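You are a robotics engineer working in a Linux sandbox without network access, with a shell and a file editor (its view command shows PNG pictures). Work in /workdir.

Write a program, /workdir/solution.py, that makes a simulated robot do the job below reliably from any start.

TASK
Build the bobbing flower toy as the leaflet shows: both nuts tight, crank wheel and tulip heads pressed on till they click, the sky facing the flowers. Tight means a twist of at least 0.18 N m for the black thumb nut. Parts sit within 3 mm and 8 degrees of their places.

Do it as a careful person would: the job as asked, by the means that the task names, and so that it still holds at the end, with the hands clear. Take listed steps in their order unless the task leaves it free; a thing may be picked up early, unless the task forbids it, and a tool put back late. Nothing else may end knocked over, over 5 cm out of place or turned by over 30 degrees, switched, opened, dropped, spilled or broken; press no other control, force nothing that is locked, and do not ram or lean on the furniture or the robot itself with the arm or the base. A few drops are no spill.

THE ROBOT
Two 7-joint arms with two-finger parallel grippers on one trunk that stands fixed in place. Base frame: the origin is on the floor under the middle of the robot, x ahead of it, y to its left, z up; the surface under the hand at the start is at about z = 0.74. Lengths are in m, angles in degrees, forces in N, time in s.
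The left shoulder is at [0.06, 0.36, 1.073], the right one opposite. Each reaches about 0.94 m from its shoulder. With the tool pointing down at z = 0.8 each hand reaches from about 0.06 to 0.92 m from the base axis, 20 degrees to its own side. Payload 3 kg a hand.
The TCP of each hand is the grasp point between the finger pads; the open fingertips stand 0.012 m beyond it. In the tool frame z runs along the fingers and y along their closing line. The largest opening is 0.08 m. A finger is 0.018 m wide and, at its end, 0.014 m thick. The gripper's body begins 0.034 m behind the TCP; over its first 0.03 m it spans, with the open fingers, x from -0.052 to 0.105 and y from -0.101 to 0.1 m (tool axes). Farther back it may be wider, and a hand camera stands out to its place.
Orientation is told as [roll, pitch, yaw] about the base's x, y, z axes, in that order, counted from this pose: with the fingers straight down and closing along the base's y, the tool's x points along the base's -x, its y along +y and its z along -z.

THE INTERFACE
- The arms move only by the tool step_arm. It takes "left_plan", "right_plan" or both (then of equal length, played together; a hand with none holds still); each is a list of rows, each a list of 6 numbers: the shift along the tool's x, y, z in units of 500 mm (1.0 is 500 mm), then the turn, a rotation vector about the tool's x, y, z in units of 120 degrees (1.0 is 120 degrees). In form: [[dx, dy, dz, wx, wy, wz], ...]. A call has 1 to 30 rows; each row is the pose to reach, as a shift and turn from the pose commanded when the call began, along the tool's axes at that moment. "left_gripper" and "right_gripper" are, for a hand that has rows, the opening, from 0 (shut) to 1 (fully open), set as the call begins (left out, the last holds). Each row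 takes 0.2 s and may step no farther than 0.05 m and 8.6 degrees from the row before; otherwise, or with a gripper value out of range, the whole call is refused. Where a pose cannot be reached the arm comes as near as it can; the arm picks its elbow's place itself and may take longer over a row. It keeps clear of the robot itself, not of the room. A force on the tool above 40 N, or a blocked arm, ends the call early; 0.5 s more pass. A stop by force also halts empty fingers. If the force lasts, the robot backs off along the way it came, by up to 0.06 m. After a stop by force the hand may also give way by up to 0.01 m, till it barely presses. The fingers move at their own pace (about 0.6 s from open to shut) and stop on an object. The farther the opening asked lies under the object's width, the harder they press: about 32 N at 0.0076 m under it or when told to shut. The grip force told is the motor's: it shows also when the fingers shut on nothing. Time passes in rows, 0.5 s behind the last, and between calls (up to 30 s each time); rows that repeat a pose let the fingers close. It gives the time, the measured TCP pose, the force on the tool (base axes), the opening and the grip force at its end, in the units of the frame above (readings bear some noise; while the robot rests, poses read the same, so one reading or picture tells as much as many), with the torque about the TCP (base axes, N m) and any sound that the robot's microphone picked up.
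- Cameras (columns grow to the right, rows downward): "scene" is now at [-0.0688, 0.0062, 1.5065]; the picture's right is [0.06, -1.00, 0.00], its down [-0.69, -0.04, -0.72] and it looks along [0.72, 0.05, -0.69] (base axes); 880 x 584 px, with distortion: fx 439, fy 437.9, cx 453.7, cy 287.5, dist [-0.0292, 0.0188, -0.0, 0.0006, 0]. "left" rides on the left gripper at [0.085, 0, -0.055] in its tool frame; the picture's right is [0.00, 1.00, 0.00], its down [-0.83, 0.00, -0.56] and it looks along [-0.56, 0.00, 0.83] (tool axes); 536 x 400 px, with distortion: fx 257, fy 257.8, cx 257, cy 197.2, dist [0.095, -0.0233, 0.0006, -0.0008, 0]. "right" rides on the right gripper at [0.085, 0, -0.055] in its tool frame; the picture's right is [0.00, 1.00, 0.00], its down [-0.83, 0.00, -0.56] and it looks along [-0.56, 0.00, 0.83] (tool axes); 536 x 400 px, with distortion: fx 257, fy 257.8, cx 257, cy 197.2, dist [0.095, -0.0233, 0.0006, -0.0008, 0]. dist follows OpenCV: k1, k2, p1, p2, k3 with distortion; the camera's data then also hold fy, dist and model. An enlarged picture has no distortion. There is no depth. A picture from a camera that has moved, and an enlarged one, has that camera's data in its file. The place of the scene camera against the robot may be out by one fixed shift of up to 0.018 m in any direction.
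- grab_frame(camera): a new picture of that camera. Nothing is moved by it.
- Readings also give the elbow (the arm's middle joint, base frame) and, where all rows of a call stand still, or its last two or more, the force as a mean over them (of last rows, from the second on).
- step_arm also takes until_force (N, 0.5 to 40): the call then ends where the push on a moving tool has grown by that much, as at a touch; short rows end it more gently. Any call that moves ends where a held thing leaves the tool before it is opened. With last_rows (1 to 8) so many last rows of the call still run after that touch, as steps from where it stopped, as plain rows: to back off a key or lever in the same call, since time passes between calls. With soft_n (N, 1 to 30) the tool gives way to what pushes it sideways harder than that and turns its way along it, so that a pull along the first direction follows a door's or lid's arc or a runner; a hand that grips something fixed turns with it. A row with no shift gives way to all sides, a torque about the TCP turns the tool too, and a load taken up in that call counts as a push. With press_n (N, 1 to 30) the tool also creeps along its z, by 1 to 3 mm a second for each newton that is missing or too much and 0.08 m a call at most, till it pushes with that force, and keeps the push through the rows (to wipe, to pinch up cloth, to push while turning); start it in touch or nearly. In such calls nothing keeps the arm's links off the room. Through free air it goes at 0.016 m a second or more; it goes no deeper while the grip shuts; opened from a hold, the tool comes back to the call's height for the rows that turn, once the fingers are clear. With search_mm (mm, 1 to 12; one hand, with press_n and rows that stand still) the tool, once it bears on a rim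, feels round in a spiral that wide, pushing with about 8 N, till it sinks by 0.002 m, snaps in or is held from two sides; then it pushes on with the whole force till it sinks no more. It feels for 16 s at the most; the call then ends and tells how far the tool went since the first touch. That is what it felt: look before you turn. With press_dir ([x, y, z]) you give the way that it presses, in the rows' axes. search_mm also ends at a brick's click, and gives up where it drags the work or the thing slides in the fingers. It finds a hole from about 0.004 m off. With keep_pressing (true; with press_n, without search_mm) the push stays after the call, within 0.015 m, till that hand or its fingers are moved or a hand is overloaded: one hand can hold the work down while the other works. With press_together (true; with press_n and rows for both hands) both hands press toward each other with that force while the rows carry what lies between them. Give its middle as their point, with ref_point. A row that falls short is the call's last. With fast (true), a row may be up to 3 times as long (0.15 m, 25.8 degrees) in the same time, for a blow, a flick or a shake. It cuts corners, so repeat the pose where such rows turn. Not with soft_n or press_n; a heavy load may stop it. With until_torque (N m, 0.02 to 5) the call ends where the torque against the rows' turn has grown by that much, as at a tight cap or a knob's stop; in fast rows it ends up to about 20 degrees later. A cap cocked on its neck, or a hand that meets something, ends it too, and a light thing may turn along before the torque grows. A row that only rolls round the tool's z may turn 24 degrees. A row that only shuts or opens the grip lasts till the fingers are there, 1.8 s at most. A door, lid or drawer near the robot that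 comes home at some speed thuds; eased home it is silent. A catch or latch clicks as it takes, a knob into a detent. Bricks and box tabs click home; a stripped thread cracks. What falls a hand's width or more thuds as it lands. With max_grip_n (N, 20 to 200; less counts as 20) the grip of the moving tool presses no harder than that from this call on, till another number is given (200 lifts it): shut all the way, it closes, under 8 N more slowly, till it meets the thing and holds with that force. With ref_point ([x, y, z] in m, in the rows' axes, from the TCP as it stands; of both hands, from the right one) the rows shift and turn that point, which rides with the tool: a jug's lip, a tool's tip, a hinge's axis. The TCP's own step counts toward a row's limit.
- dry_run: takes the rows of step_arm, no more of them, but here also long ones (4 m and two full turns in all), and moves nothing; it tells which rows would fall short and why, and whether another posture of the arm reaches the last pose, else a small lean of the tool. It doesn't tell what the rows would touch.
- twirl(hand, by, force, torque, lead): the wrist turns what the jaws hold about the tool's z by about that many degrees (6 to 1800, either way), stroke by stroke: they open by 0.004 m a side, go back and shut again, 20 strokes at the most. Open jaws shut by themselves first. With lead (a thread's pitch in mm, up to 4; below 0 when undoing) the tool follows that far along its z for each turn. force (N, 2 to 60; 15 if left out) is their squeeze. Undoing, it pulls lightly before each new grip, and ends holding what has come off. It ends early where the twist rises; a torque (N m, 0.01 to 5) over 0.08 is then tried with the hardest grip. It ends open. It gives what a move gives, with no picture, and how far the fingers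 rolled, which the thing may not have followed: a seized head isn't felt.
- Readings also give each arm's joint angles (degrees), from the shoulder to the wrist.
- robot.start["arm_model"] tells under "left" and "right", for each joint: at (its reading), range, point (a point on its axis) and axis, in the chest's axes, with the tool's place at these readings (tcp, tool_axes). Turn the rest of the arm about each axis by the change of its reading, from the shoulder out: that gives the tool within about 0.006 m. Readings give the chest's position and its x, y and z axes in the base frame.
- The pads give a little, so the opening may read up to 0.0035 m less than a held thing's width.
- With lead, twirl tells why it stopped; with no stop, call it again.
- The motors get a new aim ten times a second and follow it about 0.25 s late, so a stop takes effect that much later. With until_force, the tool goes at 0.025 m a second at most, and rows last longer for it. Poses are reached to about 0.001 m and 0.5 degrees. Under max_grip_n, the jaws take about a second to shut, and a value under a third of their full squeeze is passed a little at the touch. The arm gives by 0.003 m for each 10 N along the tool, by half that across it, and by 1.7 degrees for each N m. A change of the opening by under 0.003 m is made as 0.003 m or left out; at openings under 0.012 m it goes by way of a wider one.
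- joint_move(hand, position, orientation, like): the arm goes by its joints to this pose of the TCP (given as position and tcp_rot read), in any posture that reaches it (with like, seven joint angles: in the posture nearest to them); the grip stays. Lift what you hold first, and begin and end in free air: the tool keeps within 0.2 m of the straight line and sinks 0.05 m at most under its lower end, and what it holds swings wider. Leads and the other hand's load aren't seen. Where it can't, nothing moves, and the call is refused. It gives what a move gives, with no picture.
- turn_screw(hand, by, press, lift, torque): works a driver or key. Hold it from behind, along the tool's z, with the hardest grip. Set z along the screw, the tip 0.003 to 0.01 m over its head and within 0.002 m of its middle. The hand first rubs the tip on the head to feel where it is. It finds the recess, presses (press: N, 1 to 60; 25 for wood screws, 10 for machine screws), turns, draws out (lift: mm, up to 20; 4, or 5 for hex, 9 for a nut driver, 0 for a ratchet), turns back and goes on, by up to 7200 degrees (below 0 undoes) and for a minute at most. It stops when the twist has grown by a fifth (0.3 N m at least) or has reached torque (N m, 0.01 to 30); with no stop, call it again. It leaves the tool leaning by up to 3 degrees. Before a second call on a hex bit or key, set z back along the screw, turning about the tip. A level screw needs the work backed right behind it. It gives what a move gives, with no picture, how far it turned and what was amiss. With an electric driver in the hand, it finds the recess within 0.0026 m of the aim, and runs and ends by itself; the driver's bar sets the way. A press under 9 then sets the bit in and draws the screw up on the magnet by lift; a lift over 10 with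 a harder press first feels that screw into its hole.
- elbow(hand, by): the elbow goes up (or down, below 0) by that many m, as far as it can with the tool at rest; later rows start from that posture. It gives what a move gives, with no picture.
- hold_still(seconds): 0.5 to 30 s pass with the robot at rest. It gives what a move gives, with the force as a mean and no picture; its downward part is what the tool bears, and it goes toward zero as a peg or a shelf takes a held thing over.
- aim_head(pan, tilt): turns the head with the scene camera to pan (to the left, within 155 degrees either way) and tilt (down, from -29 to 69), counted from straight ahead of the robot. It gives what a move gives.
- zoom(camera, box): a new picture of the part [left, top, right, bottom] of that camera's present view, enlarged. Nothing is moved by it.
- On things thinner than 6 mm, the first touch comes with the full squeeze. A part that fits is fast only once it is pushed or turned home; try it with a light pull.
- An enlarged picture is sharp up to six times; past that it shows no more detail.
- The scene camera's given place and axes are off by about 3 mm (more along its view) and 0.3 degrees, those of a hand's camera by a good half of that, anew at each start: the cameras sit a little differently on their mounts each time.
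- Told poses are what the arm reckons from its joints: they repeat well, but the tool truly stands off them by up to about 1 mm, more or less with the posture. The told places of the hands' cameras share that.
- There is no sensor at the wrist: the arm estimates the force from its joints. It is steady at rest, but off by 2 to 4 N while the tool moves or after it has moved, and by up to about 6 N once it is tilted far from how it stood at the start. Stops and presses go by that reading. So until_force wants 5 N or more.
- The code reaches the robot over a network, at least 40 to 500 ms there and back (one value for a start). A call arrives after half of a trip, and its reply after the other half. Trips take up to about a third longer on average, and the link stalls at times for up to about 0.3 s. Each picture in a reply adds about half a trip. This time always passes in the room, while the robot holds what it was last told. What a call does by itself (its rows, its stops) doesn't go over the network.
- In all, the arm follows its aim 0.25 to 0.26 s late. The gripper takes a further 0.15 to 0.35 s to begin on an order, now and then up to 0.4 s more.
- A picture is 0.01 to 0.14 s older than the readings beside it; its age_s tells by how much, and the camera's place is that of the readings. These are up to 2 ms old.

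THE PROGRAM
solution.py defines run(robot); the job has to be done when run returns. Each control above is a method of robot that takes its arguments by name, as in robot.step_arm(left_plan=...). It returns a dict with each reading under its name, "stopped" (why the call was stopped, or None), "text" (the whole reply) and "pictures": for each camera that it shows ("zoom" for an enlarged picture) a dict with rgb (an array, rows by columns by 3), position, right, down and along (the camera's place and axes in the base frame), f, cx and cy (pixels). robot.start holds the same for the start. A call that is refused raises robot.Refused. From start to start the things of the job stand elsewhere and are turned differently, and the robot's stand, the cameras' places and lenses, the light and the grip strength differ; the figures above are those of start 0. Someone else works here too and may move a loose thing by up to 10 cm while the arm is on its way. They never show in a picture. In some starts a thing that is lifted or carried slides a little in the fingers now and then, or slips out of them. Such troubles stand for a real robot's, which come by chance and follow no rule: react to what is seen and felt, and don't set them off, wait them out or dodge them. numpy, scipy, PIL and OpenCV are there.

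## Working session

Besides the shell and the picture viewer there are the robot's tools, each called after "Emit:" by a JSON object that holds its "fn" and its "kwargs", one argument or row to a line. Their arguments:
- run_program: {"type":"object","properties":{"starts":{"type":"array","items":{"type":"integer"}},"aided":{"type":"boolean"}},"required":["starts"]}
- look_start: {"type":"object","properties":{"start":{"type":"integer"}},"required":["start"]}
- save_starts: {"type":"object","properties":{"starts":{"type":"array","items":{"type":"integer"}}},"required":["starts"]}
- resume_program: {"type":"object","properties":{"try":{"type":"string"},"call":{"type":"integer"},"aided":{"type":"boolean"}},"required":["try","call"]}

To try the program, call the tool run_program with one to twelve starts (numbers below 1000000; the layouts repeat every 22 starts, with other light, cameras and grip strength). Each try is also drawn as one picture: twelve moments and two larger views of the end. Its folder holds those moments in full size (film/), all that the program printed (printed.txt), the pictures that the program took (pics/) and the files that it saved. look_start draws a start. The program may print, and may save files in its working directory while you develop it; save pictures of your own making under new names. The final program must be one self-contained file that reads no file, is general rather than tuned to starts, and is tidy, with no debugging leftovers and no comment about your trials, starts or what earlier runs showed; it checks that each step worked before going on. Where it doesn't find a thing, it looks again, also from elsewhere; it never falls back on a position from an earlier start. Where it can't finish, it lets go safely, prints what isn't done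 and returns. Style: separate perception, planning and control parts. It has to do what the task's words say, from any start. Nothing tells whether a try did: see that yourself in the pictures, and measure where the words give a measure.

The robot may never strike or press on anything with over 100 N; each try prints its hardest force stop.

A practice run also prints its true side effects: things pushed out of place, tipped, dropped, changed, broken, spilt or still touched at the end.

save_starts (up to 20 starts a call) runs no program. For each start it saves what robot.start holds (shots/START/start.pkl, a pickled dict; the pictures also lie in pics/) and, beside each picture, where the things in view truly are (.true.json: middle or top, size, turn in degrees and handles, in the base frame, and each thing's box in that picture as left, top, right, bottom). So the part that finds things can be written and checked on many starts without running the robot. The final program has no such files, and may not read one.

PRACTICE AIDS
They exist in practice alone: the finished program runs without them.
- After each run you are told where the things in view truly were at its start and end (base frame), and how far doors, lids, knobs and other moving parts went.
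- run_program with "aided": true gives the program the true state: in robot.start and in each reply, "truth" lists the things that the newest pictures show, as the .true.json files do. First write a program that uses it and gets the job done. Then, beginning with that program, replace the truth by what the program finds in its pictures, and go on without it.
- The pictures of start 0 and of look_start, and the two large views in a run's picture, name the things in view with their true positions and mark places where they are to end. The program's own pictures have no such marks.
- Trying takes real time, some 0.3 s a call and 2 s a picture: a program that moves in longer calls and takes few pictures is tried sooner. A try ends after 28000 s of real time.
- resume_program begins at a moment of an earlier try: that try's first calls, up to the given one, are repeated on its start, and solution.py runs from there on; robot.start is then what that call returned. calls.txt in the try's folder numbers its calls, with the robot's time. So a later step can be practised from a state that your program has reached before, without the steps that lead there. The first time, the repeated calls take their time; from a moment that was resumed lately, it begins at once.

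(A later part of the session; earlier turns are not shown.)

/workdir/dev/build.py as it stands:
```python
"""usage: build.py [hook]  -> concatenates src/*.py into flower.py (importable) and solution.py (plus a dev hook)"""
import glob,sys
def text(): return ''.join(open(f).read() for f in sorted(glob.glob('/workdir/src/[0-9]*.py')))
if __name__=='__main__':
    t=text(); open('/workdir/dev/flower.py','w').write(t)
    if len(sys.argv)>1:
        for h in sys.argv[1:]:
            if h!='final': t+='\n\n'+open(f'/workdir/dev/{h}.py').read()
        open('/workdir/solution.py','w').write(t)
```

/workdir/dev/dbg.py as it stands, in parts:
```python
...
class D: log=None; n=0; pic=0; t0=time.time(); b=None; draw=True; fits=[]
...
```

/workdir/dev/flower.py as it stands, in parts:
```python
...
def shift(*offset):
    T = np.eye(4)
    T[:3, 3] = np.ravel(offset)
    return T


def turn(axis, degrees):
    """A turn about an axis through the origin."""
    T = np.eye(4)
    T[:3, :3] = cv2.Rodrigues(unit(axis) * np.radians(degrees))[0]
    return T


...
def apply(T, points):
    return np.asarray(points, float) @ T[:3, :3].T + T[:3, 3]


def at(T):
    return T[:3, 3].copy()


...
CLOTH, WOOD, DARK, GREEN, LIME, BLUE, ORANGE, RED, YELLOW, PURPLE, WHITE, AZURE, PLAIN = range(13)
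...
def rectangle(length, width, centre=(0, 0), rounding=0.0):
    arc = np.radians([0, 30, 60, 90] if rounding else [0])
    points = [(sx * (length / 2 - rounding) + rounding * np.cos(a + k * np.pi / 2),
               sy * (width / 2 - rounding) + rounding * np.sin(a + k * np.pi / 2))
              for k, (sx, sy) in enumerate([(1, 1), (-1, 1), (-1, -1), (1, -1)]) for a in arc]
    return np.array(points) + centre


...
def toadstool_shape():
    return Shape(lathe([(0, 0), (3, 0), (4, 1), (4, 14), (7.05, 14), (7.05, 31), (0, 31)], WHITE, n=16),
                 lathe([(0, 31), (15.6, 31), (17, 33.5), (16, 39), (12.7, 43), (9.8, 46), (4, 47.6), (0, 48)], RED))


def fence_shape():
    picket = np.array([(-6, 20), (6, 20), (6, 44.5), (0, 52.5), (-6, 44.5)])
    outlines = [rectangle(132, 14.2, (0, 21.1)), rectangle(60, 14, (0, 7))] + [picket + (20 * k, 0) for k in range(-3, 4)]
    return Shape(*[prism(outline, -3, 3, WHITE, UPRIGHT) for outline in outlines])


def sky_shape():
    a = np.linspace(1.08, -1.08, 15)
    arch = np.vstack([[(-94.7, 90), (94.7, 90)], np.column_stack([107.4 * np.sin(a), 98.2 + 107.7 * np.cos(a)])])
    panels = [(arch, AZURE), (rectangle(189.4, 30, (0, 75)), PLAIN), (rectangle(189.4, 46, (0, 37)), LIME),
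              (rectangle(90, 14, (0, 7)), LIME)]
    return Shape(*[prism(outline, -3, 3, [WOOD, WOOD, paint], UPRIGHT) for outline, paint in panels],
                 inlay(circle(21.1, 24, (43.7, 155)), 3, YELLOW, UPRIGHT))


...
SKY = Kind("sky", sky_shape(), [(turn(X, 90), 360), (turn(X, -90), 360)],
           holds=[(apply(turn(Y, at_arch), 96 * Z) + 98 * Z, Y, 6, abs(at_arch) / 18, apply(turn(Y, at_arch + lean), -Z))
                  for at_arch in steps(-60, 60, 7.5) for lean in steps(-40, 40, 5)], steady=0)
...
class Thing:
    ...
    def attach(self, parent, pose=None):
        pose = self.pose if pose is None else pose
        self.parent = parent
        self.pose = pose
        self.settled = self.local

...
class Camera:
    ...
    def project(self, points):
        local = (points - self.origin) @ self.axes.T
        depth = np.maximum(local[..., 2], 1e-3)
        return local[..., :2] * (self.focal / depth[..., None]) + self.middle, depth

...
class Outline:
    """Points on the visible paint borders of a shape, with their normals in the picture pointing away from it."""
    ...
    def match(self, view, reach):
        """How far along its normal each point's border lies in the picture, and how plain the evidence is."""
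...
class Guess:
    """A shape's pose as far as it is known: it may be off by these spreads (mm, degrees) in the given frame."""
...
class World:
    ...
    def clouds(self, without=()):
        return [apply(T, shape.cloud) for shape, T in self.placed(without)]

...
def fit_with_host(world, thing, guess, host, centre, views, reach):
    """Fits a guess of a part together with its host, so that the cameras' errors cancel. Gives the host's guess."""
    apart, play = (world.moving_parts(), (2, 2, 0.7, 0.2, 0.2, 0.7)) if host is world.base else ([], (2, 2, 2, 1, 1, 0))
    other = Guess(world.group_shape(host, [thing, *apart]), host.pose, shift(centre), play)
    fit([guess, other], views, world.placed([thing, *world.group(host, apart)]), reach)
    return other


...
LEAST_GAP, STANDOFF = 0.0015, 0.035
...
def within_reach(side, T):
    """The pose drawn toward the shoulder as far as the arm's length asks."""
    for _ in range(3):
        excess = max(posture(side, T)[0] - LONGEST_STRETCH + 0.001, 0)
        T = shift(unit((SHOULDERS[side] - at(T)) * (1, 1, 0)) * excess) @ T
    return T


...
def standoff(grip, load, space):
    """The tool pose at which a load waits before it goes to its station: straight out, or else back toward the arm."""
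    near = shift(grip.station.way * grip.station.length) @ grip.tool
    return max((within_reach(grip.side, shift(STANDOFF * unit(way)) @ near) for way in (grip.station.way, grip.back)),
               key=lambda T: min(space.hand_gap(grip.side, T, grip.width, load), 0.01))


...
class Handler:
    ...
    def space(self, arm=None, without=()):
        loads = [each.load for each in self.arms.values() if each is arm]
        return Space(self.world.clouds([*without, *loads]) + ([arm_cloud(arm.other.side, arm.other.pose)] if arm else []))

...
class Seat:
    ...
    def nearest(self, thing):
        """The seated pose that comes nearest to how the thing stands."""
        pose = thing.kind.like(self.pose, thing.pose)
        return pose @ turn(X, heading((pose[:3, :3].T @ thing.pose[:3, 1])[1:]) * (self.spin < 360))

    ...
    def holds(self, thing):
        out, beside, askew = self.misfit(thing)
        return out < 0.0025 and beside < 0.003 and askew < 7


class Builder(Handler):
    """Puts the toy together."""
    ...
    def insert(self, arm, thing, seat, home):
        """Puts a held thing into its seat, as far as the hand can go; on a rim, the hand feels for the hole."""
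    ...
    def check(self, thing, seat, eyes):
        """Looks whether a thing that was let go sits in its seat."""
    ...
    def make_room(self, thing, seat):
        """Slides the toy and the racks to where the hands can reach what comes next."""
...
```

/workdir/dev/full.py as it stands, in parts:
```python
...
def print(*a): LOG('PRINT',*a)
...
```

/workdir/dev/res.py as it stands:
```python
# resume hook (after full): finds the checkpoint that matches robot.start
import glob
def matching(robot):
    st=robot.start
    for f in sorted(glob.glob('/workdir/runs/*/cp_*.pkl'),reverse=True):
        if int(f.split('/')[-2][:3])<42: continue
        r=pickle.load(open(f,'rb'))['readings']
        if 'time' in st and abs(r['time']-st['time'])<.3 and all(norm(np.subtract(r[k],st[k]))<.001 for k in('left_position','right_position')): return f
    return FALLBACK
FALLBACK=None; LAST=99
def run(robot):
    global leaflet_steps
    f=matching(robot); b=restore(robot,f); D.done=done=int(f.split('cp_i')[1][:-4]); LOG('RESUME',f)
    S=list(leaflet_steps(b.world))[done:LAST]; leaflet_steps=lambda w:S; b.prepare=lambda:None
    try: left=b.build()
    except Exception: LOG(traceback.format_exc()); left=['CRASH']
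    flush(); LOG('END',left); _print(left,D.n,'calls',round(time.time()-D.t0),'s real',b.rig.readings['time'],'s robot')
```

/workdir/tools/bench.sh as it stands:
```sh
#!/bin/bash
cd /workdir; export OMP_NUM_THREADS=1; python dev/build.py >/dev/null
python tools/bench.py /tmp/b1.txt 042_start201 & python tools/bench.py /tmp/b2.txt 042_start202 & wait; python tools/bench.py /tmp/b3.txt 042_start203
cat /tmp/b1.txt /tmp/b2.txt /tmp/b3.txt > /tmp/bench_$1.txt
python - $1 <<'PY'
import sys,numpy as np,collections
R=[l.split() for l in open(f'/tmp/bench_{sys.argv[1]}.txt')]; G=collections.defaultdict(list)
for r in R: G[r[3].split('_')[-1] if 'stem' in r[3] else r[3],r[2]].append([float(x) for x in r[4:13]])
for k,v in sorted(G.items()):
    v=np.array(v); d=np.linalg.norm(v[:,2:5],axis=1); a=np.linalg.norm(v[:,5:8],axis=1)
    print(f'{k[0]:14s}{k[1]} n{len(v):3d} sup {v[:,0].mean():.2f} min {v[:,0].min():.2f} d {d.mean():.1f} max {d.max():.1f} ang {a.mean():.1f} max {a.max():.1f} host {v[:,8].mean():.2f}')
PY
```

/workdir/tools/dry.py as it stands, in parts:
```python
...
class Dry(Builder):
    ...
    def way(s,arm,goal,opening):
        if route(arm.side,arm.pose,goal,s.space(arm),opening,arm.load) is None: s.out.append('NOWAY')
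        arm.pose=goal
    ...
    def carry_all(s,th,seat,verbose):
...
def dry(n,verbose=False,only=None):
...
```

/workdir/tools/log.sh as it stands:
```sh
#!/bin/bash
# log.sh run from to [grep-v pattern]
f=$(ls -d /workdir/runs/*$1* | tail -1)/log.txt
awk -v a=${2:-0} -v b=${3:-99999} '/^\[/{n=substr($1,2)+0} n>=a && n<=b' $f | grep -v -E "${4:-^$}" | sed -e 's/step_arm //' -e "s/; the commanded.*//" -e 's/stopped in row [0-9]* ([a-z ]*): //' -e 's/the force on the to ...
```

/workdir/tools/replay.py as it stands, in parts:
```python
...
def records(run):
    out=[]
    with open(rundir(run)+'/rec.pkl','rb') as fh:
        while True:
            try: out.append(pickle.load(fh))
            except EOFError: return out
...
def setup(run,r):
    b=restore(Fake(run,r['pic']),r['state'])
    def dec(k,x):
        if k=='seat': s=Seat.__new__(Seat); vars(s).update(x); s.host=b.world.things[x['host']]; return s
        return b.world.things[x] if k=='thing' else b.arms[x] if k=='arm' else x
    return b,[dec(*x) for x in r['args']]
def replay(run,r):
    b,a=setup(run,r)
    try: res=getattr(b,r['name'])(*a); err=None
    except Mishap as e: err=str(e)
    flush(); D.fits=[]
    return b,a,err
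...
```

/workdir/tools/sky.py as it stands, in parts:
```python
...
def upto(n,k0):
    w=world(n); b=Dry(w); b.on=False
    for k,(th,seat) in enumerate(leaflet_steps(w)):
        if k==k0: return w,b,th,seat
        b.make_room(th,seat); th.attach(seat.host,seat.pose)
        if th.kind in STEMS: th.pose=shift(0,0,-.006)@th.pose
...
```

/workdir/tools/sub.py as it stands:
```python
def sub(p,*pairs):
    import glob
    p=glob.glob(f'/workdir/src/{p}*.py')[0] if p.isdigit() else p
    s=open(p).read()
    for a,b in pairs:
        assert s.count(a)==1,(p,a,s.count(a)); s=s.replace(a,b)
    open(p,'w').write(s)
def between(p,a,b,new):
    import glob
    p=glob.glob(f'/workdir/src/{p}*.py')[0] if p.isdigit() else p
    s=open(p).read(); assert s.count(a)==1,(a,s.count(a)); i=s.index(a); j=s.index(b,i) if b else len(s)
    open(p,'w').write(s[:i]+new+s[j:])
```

View /workdir/pics/a.png

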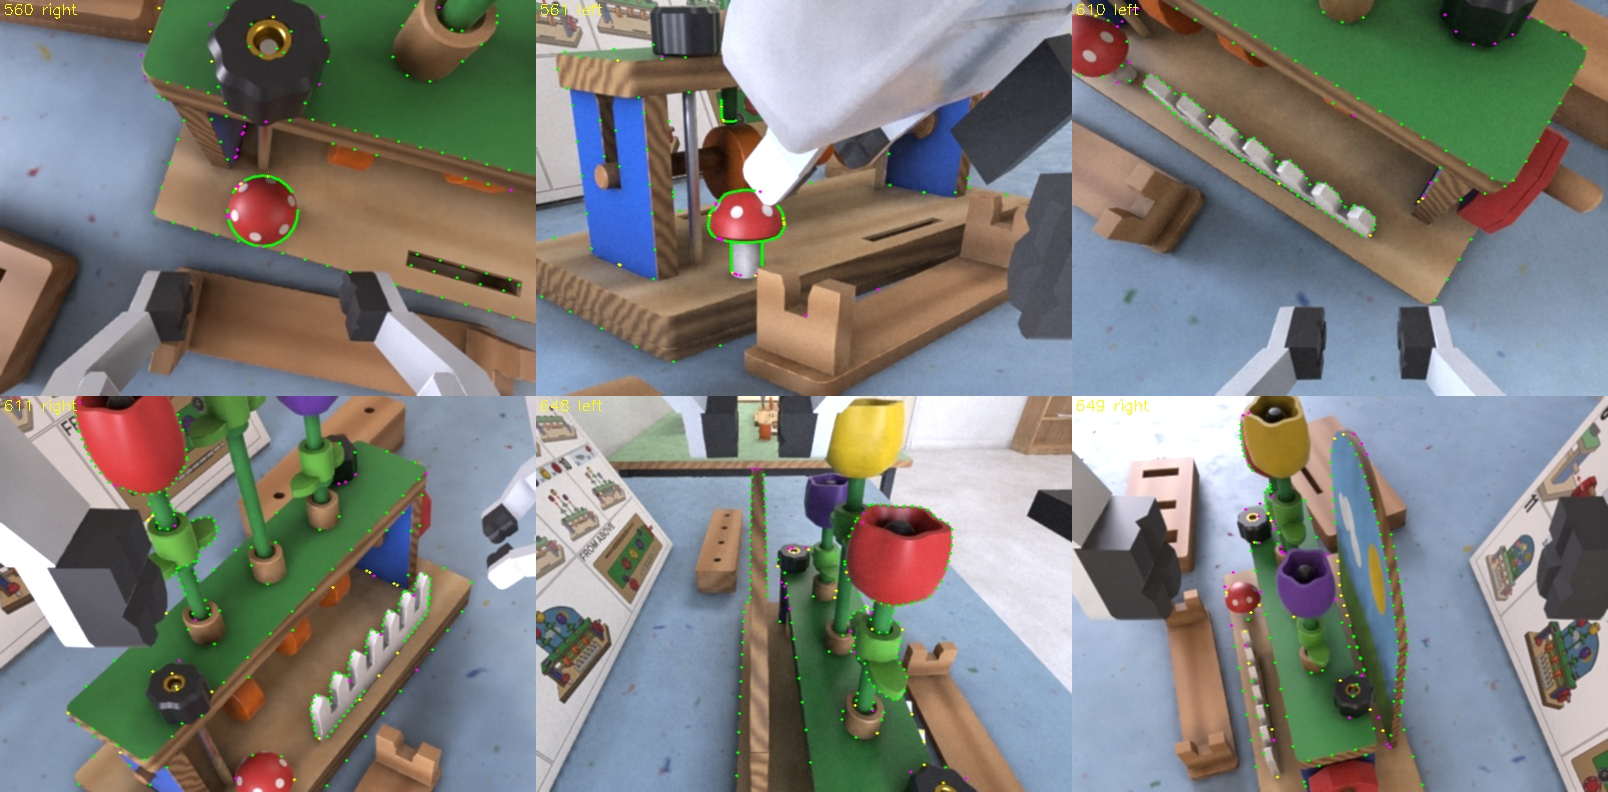

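```bash
cd /workdir && cat > /tmp/t.py <<'EOF'
import sys; sys.path.insert(0,'/workdir/tools')
exec(open('/workdir/tools/replay.py').read().split("if __name__")[0])
D.draw=False; VERB[0]=False
run='044_start203'; R=records(run)
def residuals(r):
    b,a=setup(run,r); V=[]; lk=b.rig.look
    def look(*x,**k): v=lk(*x,**k); V.append(v); return v
    b.rig.look=look; t,seat=a[:2]; w=b.world; b.check(*a)
    t.pose=seat.nearest(t)
    g=Guess(t.shape,t.pose,t.pose,(1,1,.01,1.5,.3,1)); h=fit_with_host(w,t,g,w.base,t.middle,V,.003)
    print(t.kind.name,round(g.support,2),g.change[:3].round(4),np.degrees(g.change[3:]).round(1))
    for v in V:
        v.origin=v.origin+g.camera_shifts[v.name]
        o=Outline(v,t.shape,g.pose,[(h.shape,h.pose)]+v.hands,600); off,st=o.match(v,.003); mm=off*o.depth/v.focal*1000
        up=(v.project(apply(g.pose,o.points+[0,0,.001]))[0]-o.pixels); k=(up*o.normal).sum(1)/(v.focal*.001/o.depth)
        z=o.points[:,2]*1000; step=20 if t.kind is SKY else 3
        print(' ',v.name,[(int(z0),s,round(float(np.median(mm[m])),1),round(float(np.median(k[m])),1),int(m.sum())) for z0 in np.arange(0,210,step) for s,sel in (('up',k>.35),('dn',k<-.35),('sd',abs(k)<.35)) for m in [(z>=z0)&(z<z0+step)&sel&(st>.4)] if m.sum()>5])
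for r in R:
    if r['name']=='check': residuals(r)
EOF
python /tmp/t.py
```

```text
toadstool 0.91 [ 0. -0.  0.] [ 0.2 -0.1 -0. ]
  right [(33, 'sd', -0.3, 0.0, 54), (39, 'sd', -0.2, 0.2, 33)]
  left [(12, 'dn', 1.1, -1.0, 10), (15, 'sd', -0.3, 0.0, 6), (18, 'sd', -0.2, -0.0, 8), (21, 'sd', -0.2, -0.0, 6), (24, 'sd', -0.2, 0.0, 7), (30, 'dn', -0.1, -1.0, 40), (33, 'sd', -0.5, 0.2, 8), (36, 'sd', -0.5, 0.2, 7), (39, 'up', -0.1, 0.7, 11), (45, 'up', -0.0, 1.1, 17)]
fence 0.94 [ 0. -0.  0.] [-0.3 -0.1  0.1]
  left [(12, 'sd', -0.0, -0.1, 119), (21, 'sd', -0.2, 0.0, 6), (27, 'sd', 0.0, 0.2, 15), (33, 'sd', -0.1, 0.0, 10), (36, 'sd', -0.2, -0.0, 12), (39, 'sd', -0.1, -0.0, 13), (42, 'sd', 0.0, 0.1, 21), (45, 'sd', -0.0, 0.1, 32), (48, 'sd', -0.0, 0.1, 29), (51, 'up', -0.0, 1.0, 10), (51, 'sd', -0.1, 0.1, 17)]
  right [(12, 'dn', 0.2, -0.4, 86), (24, 'sd', -0.1, 0.0, 6), (36, 'sd', -0.0, -0.0, 7), (39, 'sd', -0.1, -0.0, 12), (42, 'up', 0.3, 0.5, 9), (42, 'sd', -0.1, 0.0, 16), (45, 'sd', 0.1, 0.2, 21), (48, 'sd', 0.2, 0.2, 18), (51, 'up', 0.6, 0.7, 19), (51, 'sd', 0.2, 0.2, 10)]
sky 0.91 [-0. -0.  0.] [-0. -0. -0.]
  left [(180, 'sd', 0.0, 0.0, 73), (200, 'sd', 0.0, 0.0, 56)]
  right [(0, 'sd', 1.4, -0.2, 54), (20, 'sd', -0.5, -0.0, 6), (40, 'sd', -0.4, -0.0, 6), (80, 'sd', -0.1, -0.0, 11), (100, 'sd', -0.3, -0.0, 15), (120, 'sd', -0.2, -0.0, 14), (140, 'sd', -0.1, 0.0, 20), (160, 'sd', -0.1, 0.2, 27), (180, 'sd', -0.1, -0.2, 31), (200, 'dn', -0.3, -0.4, 7), (200, 'sd', -0.2, -0.3, 20)]
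```

```bash
cd /workdir && python - <<'EOF'
import sys; sys.path.insert(0,'tools')
from sub import *
sub('20',("(7.05, 31), (0, 31)], WHITE","(6.9, 31.8), (0, 31.8)], WHITE"),("(7.05, 14)","(6.9, 14)"),
("[(0, 31), (15.6, 31), (17, 33.5), (16, 39), (12.7, 43), (9.8, 46), (4, 47.6), (0, 48)]","[(0, 31.8), (15.6, 31.8), (16.8, 34), (15.7, 39.6), (12.6, 43.7), (9.8, 46.6), (4, 48.3), (0, 48.7)]"),
("(6, 44.5), (0, 52.5), (-6, 44.5)","(6, 45.3), (0, 53.7), (-6, 45.3)"),("rectangle(132, 14.2, (0, 21.1))","rectangle(132, 14.8, (0, 21.4))"),
("98.2 + 107.7","99.2 + 107.7"))
sub('70',("out < 0.0025 and beside < 0.003 and askew < 7\n\n\n","out < 0.003 and beside < 0.004 and askew < 7\n\n\n"))
EOF
python dev/build.py dbg full >/dev/null
```

```text
(no output)
```

```bash
cd /workdir && cat tools/dry.py tools/worlds.py; head -30 tools/sky.py; cat tools/top.py; W=200 tools/log.sh 042_start204 15 27 | head -50
```

```text
"dry.py layouts [steps]: the planner on the true layouts, nothing moves"
import sys,time; sys.path.insert(0,'/workdir/tools')
from worlds import *
def PS(T): return f"{angle_between(T[:3,2],-Z):.0f}>{heading(T[:3,2]):.0f}"
class FakeArm(Arm):
    pose=None; opening=.08
class Dry(Builder):
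    def __init__(s,w):
        s.world=w; s.out=[]; s.rig=s; s.arms={h:FakeArm(s,h) for h in HANDS}; s.reset()
        for r in w.racks: r.home=r.pose
    def reset(s):
        for h,a in s.arms.items(): a.pose=PARKED[h]; a.load=None
    def way(s,arm,goal,opening):
        if route(arm.side,arm.pose,goal,s.space(arm),opening,arm.load) is None: s.out.append('NOWAY')
        arm.pose=goal
    def slide(s,root,goal,holds,least=.03):
        if norm(apply(goal,root.shape.corners)-apply(root.pose,root.shape.corners))<least: return
        d=at(goal)-at(root.pose); m=f"<{root.kind.name[:3]} {d[0]*1000:.0f},{d[1]*1000:.0f},{turn_vector(inverse(root.pose)@goal)[2]:.0f}"
        try:
            if s.on: a,b=s.grips_on(root,holds,goal); m+=a.side[0].upper()
            root.pose=goal
        except Mishap: m+=' NOGRIP'
        if s.on or root.kind is BASE: s.out.append(m+'>')
    def carry_all(s,th,seat,verbose):
        m=''
        for _ in range(5):
            goals=seat.stations()
            try: a,b=s.plan(th,goals)
            except Mishap: m+='-'; continue
            arm=s.arms[a.side]; s.way(arm,shift(a.back)@a.tool,a.opening)
            th.pose=a.station.pose; arm.pose=a.tool; th.attach(arm); arm.load=th; arm.pose=shift(a.station.way*a.station.length)@a.tool
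            s.way(arm,within_reach(arm.side,shift(b.station.way*(b.station.length+STANDOFF))@b.tool),a.width)
            th.attach(None,b.station.pose); arm.load=None; arm.pose=shift(b.back)@b.tool
            if b.station not in goals or True: s.way(arm,PARKED[arm.side],.08)
            m+=a.side[0].upper()+(f'({a.cost+b.cost:.0f})' if a.cost+b.cost>2.5 else '')+(f'v{b.station.short*1000:.0f}' if b.station.short else '')
            if verbose: print(th.kind.name,PS(a.tool),round(a.cost,1),round(float(posture(a.side,a.tool)[0]),3),PS(b.tool),round(b.cost,1),round(float(posture(a.side,b.tool)[0]),3),(at(inverse(b.station.pose)@b.tool)*1000).round().tolist())
            if th.kind is SKY: m+=f"[{(inverse(b.station.pose)@b.tool)[0,3]*1000:.0f} {posture(a.side,a.tool)[0]:.3f} {posture(a.side,b.tool)[0]:.3f}]"
            if b.station in goals: return m,shift(-seat.way*b.station.short)@b.station.pose
        return m+'FAIL',seat.pose
def dry(n,verbose=False,only=None):
    w=world(n); b=Dry(w); b.out.append(f'{n}:')
    for k,(th,seat) in enumerate(leaflet_steps(w)):
        b.on=not only or k in only; b.make_room(th,seat); T=seat.pose
        if not th.known: b.out.append('?'+th.kind.name[:3])
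        elif b.on:
            if k==4: b.out.append('/'.join(f"{posture(s,w.base.pose@at_mm(*st,135)@DOWN)[0]:.3f}" for s,st in zip(HANDS,STUDS)))
            t=time.time(); m,T=b.carry_all(th,seat,verbose); b.out.append(th.kind.name[:3]+':'+m+(f'[{time.time()-t:.0f}s]' if time.time()-t>25 else ''))
        th.attach(seat.host,T)
        if th.kind in STEMS: th.pose=shift(0,0,-.006)@th.pose
    print(' '.join(b.out),flush=True); return w
if __name__=='__main__':
    only=eval(sys.argv[2]) if len(sys.argv)>2 else None; ns=eval(sys.argv[1])
    for n in np.ravel(ns): dry(int(n),np.ndim(ns)==0,only)
"Builds World poses of all 22 layouts from the saved truth (tulips and leaflet from the start picture)."
import sys,pickle,json; sys.path.insert(0,'/workdir/dev')
from flower import *
def make(n):
    st=pickle.load(open(f'/workdir/shots/{n}/start.pkl','rb')); p=st['pictures']['scene']; TR={}
    for c in('scene','left','right'):
        for t in json.load(open(f'/workdir/shots/{n}/pics/000_{c}.true.json'))['things']:
            if not any(np.allclose(t['centre'],u['centre']) for u in TR.get(t['name'],[])): TR.setdefault(t['name'],[]).append(t)
    w=World(); P=lambda t,yaw=None:shift(*t['centre'][:2],TABLE)@turn(Z,t['yaw'] if yaw is None else yaw)
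    K=np.array([[p['f'],0,p['cx']],[0,p.get('fy',p['f']),p['cy']],[0,0,1]]); K2=np.array([[2*p['f'],0,2*p['cx']],[0,2*p['f'],2*p['cy']],[0,0,1]])
    m=cv2.initUndistortRectifyMap(K,np.array(p['dist']),None,K2,(1760,1168),cv2.CV_32FC1); q=dict(rgb=cv2.remap(p['rgb'],*m,cv2.INTER_CUBIC),f=K2[0,0],cx=K2[0,2],cy=K2[1,2])
    v=View(q,'scene',Sensor(p).told,.015,[],None); px=v.project(grid(steps(.53,.95,.015),steps(-.55,.55,.015),[TABLE]))[0]; v.palette=Palette(v.colours(px[v.shows(px)][None])[0])
    w.base.pose=P(TR['crank toy base'][0]); w.of_kind(DECK)[0].pose=P(TR['green deck'][0])
    g=search(DECK.shape,DECK.rests[:1],[v],(at(w.of_kind(DECK)[0].pose),(.03,.03)),[],(10,10,.01,.1,.1,10),(-110,-70)); v.slack=1e-4
    g=search(DECK.shape,DECK.rests[:1],[v],(at(w.of_kind(DECK)[0].pose),(.03,.03)),[],(10,10,.01,.1,.1,10),(-110,-70)); v.origin+=at(w.of_kind(DECK)[0].pose)-at(g.pose)
    c=TR['camshaft'][0]; w.racks[0].pose=P(c,c['yaw']-180)@at_mm(-7,0,0)
    W=max(TR['blue side wall'],key=lambda t:t['centre'][1]); w.racks[1].pose=P(W)@at_mm(59 if len(TR['blue side wall'])>1 else 30,0,0)
    w.racks[2].pose=P(TR['sky board'][0])@at_mm(0,-35,0)
    for name,u in(('red toadstool',-69),('long green stem',-23),('short green stem',23),('medium green stem',69)):
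        if name in TR: w.racks[3].pose=P(TR[name][0])@at_mm(-u,0,0)
    for k,name in((NUT,'black thumb nut'),(LEAF,'leaf pair')):
        for th,t in zip(w.of_kind(k),TR.get(name,[])): th.pose=P(t)
    for th in w.things:
        if not th.known and th.parent is None:
            g=search(th.shape,th.kind.rests[:1],[v],WORK_AREA,w.placed(),FLAT,(-110,-70) if th is w.leaflet else None)
            if g and g.support>.35: th.pose=g.pose
    print(n,[t.kind.name for t in w.things if not t.known],flush=True)
    return [t.local if t.parent is None else None for t in w.things]
def world(n):
    w=World()
    for t,T in zip(w.things,pickle.load(open('/workdir/dev/worlds.pkl','rb'))[n]):
        if t.parent is None: t.local=T
    return w
if __name__=='__main__': pickle.dump({n:make(n) for n in range(22)},open('/workdir/dev/worlds.pkl','wb'))
import sys; sys.path.insert(0,'/workdir/tools')
from dry import *
def upto(n,k0):
    w=world(n); b=Dry(w); b.on=False
    for k,(th,seat) in enumerate(leaflet_steps(w)):
        if k==k0: return w,b,th,seat
        b.make_room(th,seat); th.attach(seat.host,seat.pose)
        if th.kind in STEMS: th.pose=shift(0,0,-.006)@th.pose
if __name__=='__main__':
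  for n in range(22):
    w,b,th,seat=upto(n,16); r=w.racks[2].pose; S=r@SKY_RIGHTED; sh=SHOULDERS['left']
    print(n,'base',(at(w.base.pose)[:2]*1000).round(),round(heading(w.base.pose[:3,0])+90),'studs',[round(float(posture(s,w.base.pose@at_mm(*st,135)@DOWN)[0]),3) for s,st in zip(HANDS,STUDS)],'rack',(at(r)[:2]*1000).round(),round(heading(r[:3,0])+90),'plane',round(float((at(S)-sh)@S[:3,1]),3),'foot u',round(float((sh-at(S))@S[:3,0]),3))
import sys; sys.path.insert(0,'/workdir/tools')
from worlds import *
from PIL import Image
from mont import mont
COL=[(90,110,130),(190,150,90),(0,0,0),(0,130,40),(130,230,40),(0,0,255),(255,130,0),(255,0,0),(255,255,0),(160,0,220),(255,255,255),(80,200,255),(200,200,200)]
def top(w,text='',extra=(),s=400):
    im=np.full((int(.62*s),int(1.1*s),3),(60,75,95),'u1'); Q=[]
    for sh,T in w.placed()+list(extra): Q+=[(q[:,2].mean(),q,p) for q,p in zip(apply(T,sh.quads),sh.paint)]
    for _,q,p in sorted(Q,key=lambda x:x[0]): cv2.fillConvexPoly(im,(np.c_[(.55-q[:,1])*s,(1.1-q[:,0])*s]*16).astype('i4'),COL[p],8,4)
    cv2.line(im,(0,int(.6*s)),(2000,int(.6*s)),(255,200,0)); cv2.putText(im,text,(3,14),0,.5,(255,255,0)); return Image.fromarray(im)
if __name__=='__main__': mont([top(world(n),str(n),s=340) for n in range(22)],'/workdir/pics/a.png',5)
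[15] right 9 {} [ 399.2 -549.9 1001.5] yaw 25 lean 0>-174 F [-0.5 1.3 0.9] o 80.0 
[15] fit [11, 13] base s0.93 n456 d[ 6.3 -0.8 0.3 -0.1 -0.2 -0.2] {}
[15] fit [8] base s0.95 n260 d[ 0. 0. -0. -0. 0. -0.] {scene: [-4.8, 0.2, 5.3]}
[15] survey
[16] fit [16] base s0.85 n241 d[ 1.2 0.7 0. -0. 0.1 -0.1] {}
[16] fit [16] leaflet s0.84 n63 d[32.9 0.8 0.4 -0.1 0. 12. ] {}
[16] fit [16] leaflet s0.20 n64 d[ 1.8 3.5 -0. -0. 0. 0.5] {}
[16] fit [16] leaflet s0.58 n62 d[25. -1.3 0.6 -0.1 0. -6.8] {}
[16] fit [16] leaflet s0.17 n64 d[-0.2 -0.6 0. 0. -0. -0.6] {}
[16] fit [16] grp s0.98 n92 d[-0.9 1.9 0.1 -0.1 -0. 0.6] {}
[16] fit [16] grp s0.94 n157 d[-0.7 -0.8 -0.2 -0. 0. -2.6] {}
[16] fit [16] grp s0.71 n130 d[-1.8 -0.8 0.1 -0.1 0.1 2.5] {}
[16] fit [16] grp s0.81 n176 d[ 3.2 -2. 0. -0. -0. 0.6] {}
[16] fit [16] grp s0.81 n175 d[-6.6 3. -0. -0. 0. -8.4] {}
[16] fit [16] deck s0.98 n227 d[-0.7 -1.1 0. -0. 0. -0.4] {}
[16] fit [16] red tulip s0.97 n30 d[-0.3 -1.7 -0. -0. -0. -0.8] {}
[16] fit [16] red tulip s0.97 n32 d[-0.6 -1.5 -0. -0. -0. 22.6] {}
[16] fit [16] yellow tulip s0.82 n28 d[-0.4 0.4 -0. 0. 0. -2.5] {}
[16] fit [16] yellow tulip s0.87 n30 d[-0.6 0.4 -0. 0. 0. 23.8] {}
[16] fit [16] purple tulip s0.97 n33 d[-0.8 -1.2 -0. -0. -0. 8.1] {}
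[16] fit [16] purple tulip s1.00 n29 d[-1. 2. -0. 0. -0. -9.3] {}
[16] fit [16] purple tulip s0.77 n26 d[ 3. -0.9 -0. 0. -0. -0. ] {}
[16] fit [16] nut s0.92 n50 d[-2.1 -0.2 -0. 0. 0. 15.8] {}
[16] fit [16] nut s0.87 n47 d[-2.8 1.7 -0. -0. 0. 14.7] {}
[16] fit [16] nut s0.93 n44 d[ 0.1 1.7 -0. 0. 0. -11.2] {}
[16] fit [16] nut s0.92 n51 d[ 0.9 -0.1 -0. 0. 0. -11.5] {}
[16] fit [16] nut s0.87 n47 d[-2.8 1.7 -0. -0. 0. 14.7] {}
[16] fit [16] nut s0.93 n44 d[ 0.1 1.7 -0. 0. 0. -11.2] {}
[16] fit [16] leaf pair s0.86 n44 d[-1.6 -0. -0. 0. 0. -5.6] {}
[16] fit [16] leaf pair s0.91 n33 d[-1.6 1.3 -0. 0. 0. 7.3] {}
[16] fit [16] leaf pair s0.85 n48 d[ 0.7 1. -0. -0. 0. 3.9] {}
[16] fit [16] leaf pair s0.00 n0 d[0. 0. 0. 0. 0. 0.] {}
[16] fit [16] leaf pair s0.91 n33 d[-1.6 1.3 -0. 0. 0. 7.3] {}
[16] fit [16] leaf pair s0.85 n48 d[ 0.7 1. -0. -0. 0. 3.9] {}
[16] fit [16] leaf pair s0.00 n0 d[0. 0. 0. 0. 0. 0.] {}
[16] fit [16] leaf pair s0.00 n0 d[0. 0. 0. 0. 0. 0.] {}
[16] fit [16] leaf pair s0.85 n48 d[ 0.7 1. -0. -0. 0. 3.9] {}
[16] fit [16] leaf pair s0.00 n0 d[0. 0. 0. 0. 0. 0.] {}
[16] fit [16] leaf pair s0.00 n0 d[0. 0. 0. 0. 0. 0.] {}
[16] fit [16] leaf pair s0.00 n0 d[0. 0. 0. 0. 0. 0.] {}
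[16] install wall
[16] misfit wall out 2.8 beside 239.5 askew 9.7
[16] plan wall
[16] -> plan 
 pick left [637.1 363.1 813.8] yaw -93 lean 15>-93 open 77 back [ 1. 14. 53.] cost 0.0 in-part [ 0. -0. 66.]
 place left [799.7 187.4 811.6] yaw -83 lean 15>-83 open 77 back [-2. 14. 53.] cost 0.2 in-part [-0. 0. 66.] 1.2s
[16] take wall
[17] left 23 {left_gripper: 0.965} [637. 377.3 866.8] yaw -93 lean 15>-93 F [ 0.3 -1.9 -0.3] o 77.0 (J, [6, 24, -11, 119, 29, 44, -119]) 
[18] fit [18] grp s0.74 n133 d[-2.3 -0.7 -0.4 0.2 -0. -0.4] {}
[18] fit [18] wall s0.81 n151 d[ 0. 0.2 -0. 0.4 -0.1 0.5] {}
```

```bash
cd /workdir && python - <<'EOF'
import sys; sys.path.insert(0,'tools')
from sub import *
sub('/workdir/tools/dry.py',("s.way(arm,within_reach(arm.side,shift(b.station.way*(b.station.length+STANDOFF))@b.tool),a.width)","s.way(arm,standoff(b,th,s.space(arm)),a.width)"))
EOF
cat > tools/fallen.py <<'EOF'
"fallen.py steps samples: can a part that has fallen somewhere on its way be taken again?"
import sys; sys.path.insert(0,'/workdir/tools')
from sky import *
def sample(k,seed):
    rng=np.random.default_rng(seed*100+k)
    while True:
        n=int(rng.integers(22)); w,b,th,seat=upto(n,k)
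        if th.known: break
    b.make_room(th,seat); a,c=th.middle,at(seat.pose); th.attach(None); pts=np.vstack(w.clouds([th])); tree=cKDTree(pts); low=cKDTree(pts[pts[:,2]<.8,:2])
    j=seed%len(th.kind.rests)
    while True:
        p=a+(c-a)*rng.uniform()+rng.normal(0,.04,3); T=shift(p[0],p[1],0)@turn(Z,rng.uniform(0,360))@th.kind.rests[j][0]; q=apply(T,th.shape.cloud)
        if p[0]>.52 and low.query(q[:,:2])[0].min()>.002: break
    th.pose=T; return n,j,w,b,th,seat,low.query(q[:,:2])[0].min()
if __name__=='__main__':
  for k in eval(sys.argv[1]):
    out=[]
    for seed in range(int(sys.argv[2])):
        n,j,w,b,th,seat,room=sample(k,seed); b.on=True; b.out=[]; t=time.time(); p=th.middle; m,_=b.carry_all(th,seat,False)
        out.append(f"{seed}:r{j} {m}{''.join(b.out)}"+(f" @{p[0]:.2f},{p[1]:.2f} room {room*1000:.0f}" if 'FAIL' in m else '')+(f' [{time.time()-t:.0f}s]' if time.time()-t>40 else ''))
    print(th.kind.name,' | '.join(out),flush=True)
EOF
export OMP_NUM_THREADS=1; timeout 560 python tools/fallen.py "[0,3,6,8,14]" 6 > /tmp/o1 2>&1 & timeout 560 python tools/fallen.py "[2,4,11,16]" 6 > /tmp/o2 2>&1; wait; cat /tmp/o1 /tmp/o2
```

```text
wall 0:r0 L | 1:r1 -----FAIL @0.77,0.28 room 32 | 2:r2 -----FAIL<sky 10,0,9L> @0.73,0.34 room 14 | 3:r0 L | 4:r1 -----FAIL @0.96,0.21 room 16 | 5:r2 -----FAIL @0.68,0.26 room 21
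deck 0:r0 L | 1:r1 -----FAIL<cra 10,-30,-9L> @0.59,0.09 room 4 | 2:r0 L | 3:r1 -----FAIL<cra -5,10,0L> @0.62,-0.02 room 10 | 4:r0 R | 5:r1 -----FAIL<cra -5,30,0L> @0.57,0.05 room 22
crank wheel 0:r0 -LR<bas 5,-30,-9L> [56s] | 1:r1 LR | 2:r2 LR | 3:r3 -----FAIL @0.64,0.18 room 14 [275s] | 4:r4 R | 5:r5 LR
camshaft 0:r0 -----FAIL @0.87,0.07 room 7 | 1:r1 L | 2:r2 -----FAIL @0.87,-0.03 room 6 | 3:r3 R | 4:r4 L | 5:r5 -----FAIL @0.89,0.02 room 14
nut 0:r0 -L<cra 10,30,0L> [58s] | 1:r1 -----FAIL<cra 10,30,0L> @0.62,-0.02 room 8 | 2:r0 L | 3:r1 -----FAIL @0.57,-0.04 room 25 | 4:r0 RL | 5:r1 -----FAIL @0.66,-0.19 room 5
leaf pair 0:r0 R | 1:r1 -----FAIL @0.68,-0.22 room 28 | 2:r2 -R<bas 10,0,6R> | 3:r0 R | 4:r1 -----FAIL<bas 0,30,3R> @0.68,-0.12 room 8 | 5:r2 -----FAIL<bas 0,30,3R> @0.74,-0.13 room 10
```

```bash
cd /workdir && ls && wc -l src/*.py && ls runs | tail -10
```

```text
dev
pics
runs
shots
solution.py
src
start0
tools
   110 src/10_geometry.py
   244 src/20_shapes.py
   142 src/25_things.py
   356 src/30_vision.py
   218 src/35_world.py
   506 src/50_planning.py
   161 src/60_control.py
   598 src/70_job.py
    46 src/80_steps.py
  2381 total
038_start0
039_start0
040_start0
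041_start0
042_start201
042_start202
042_start203
042_start204
043_start203
044_start203
```

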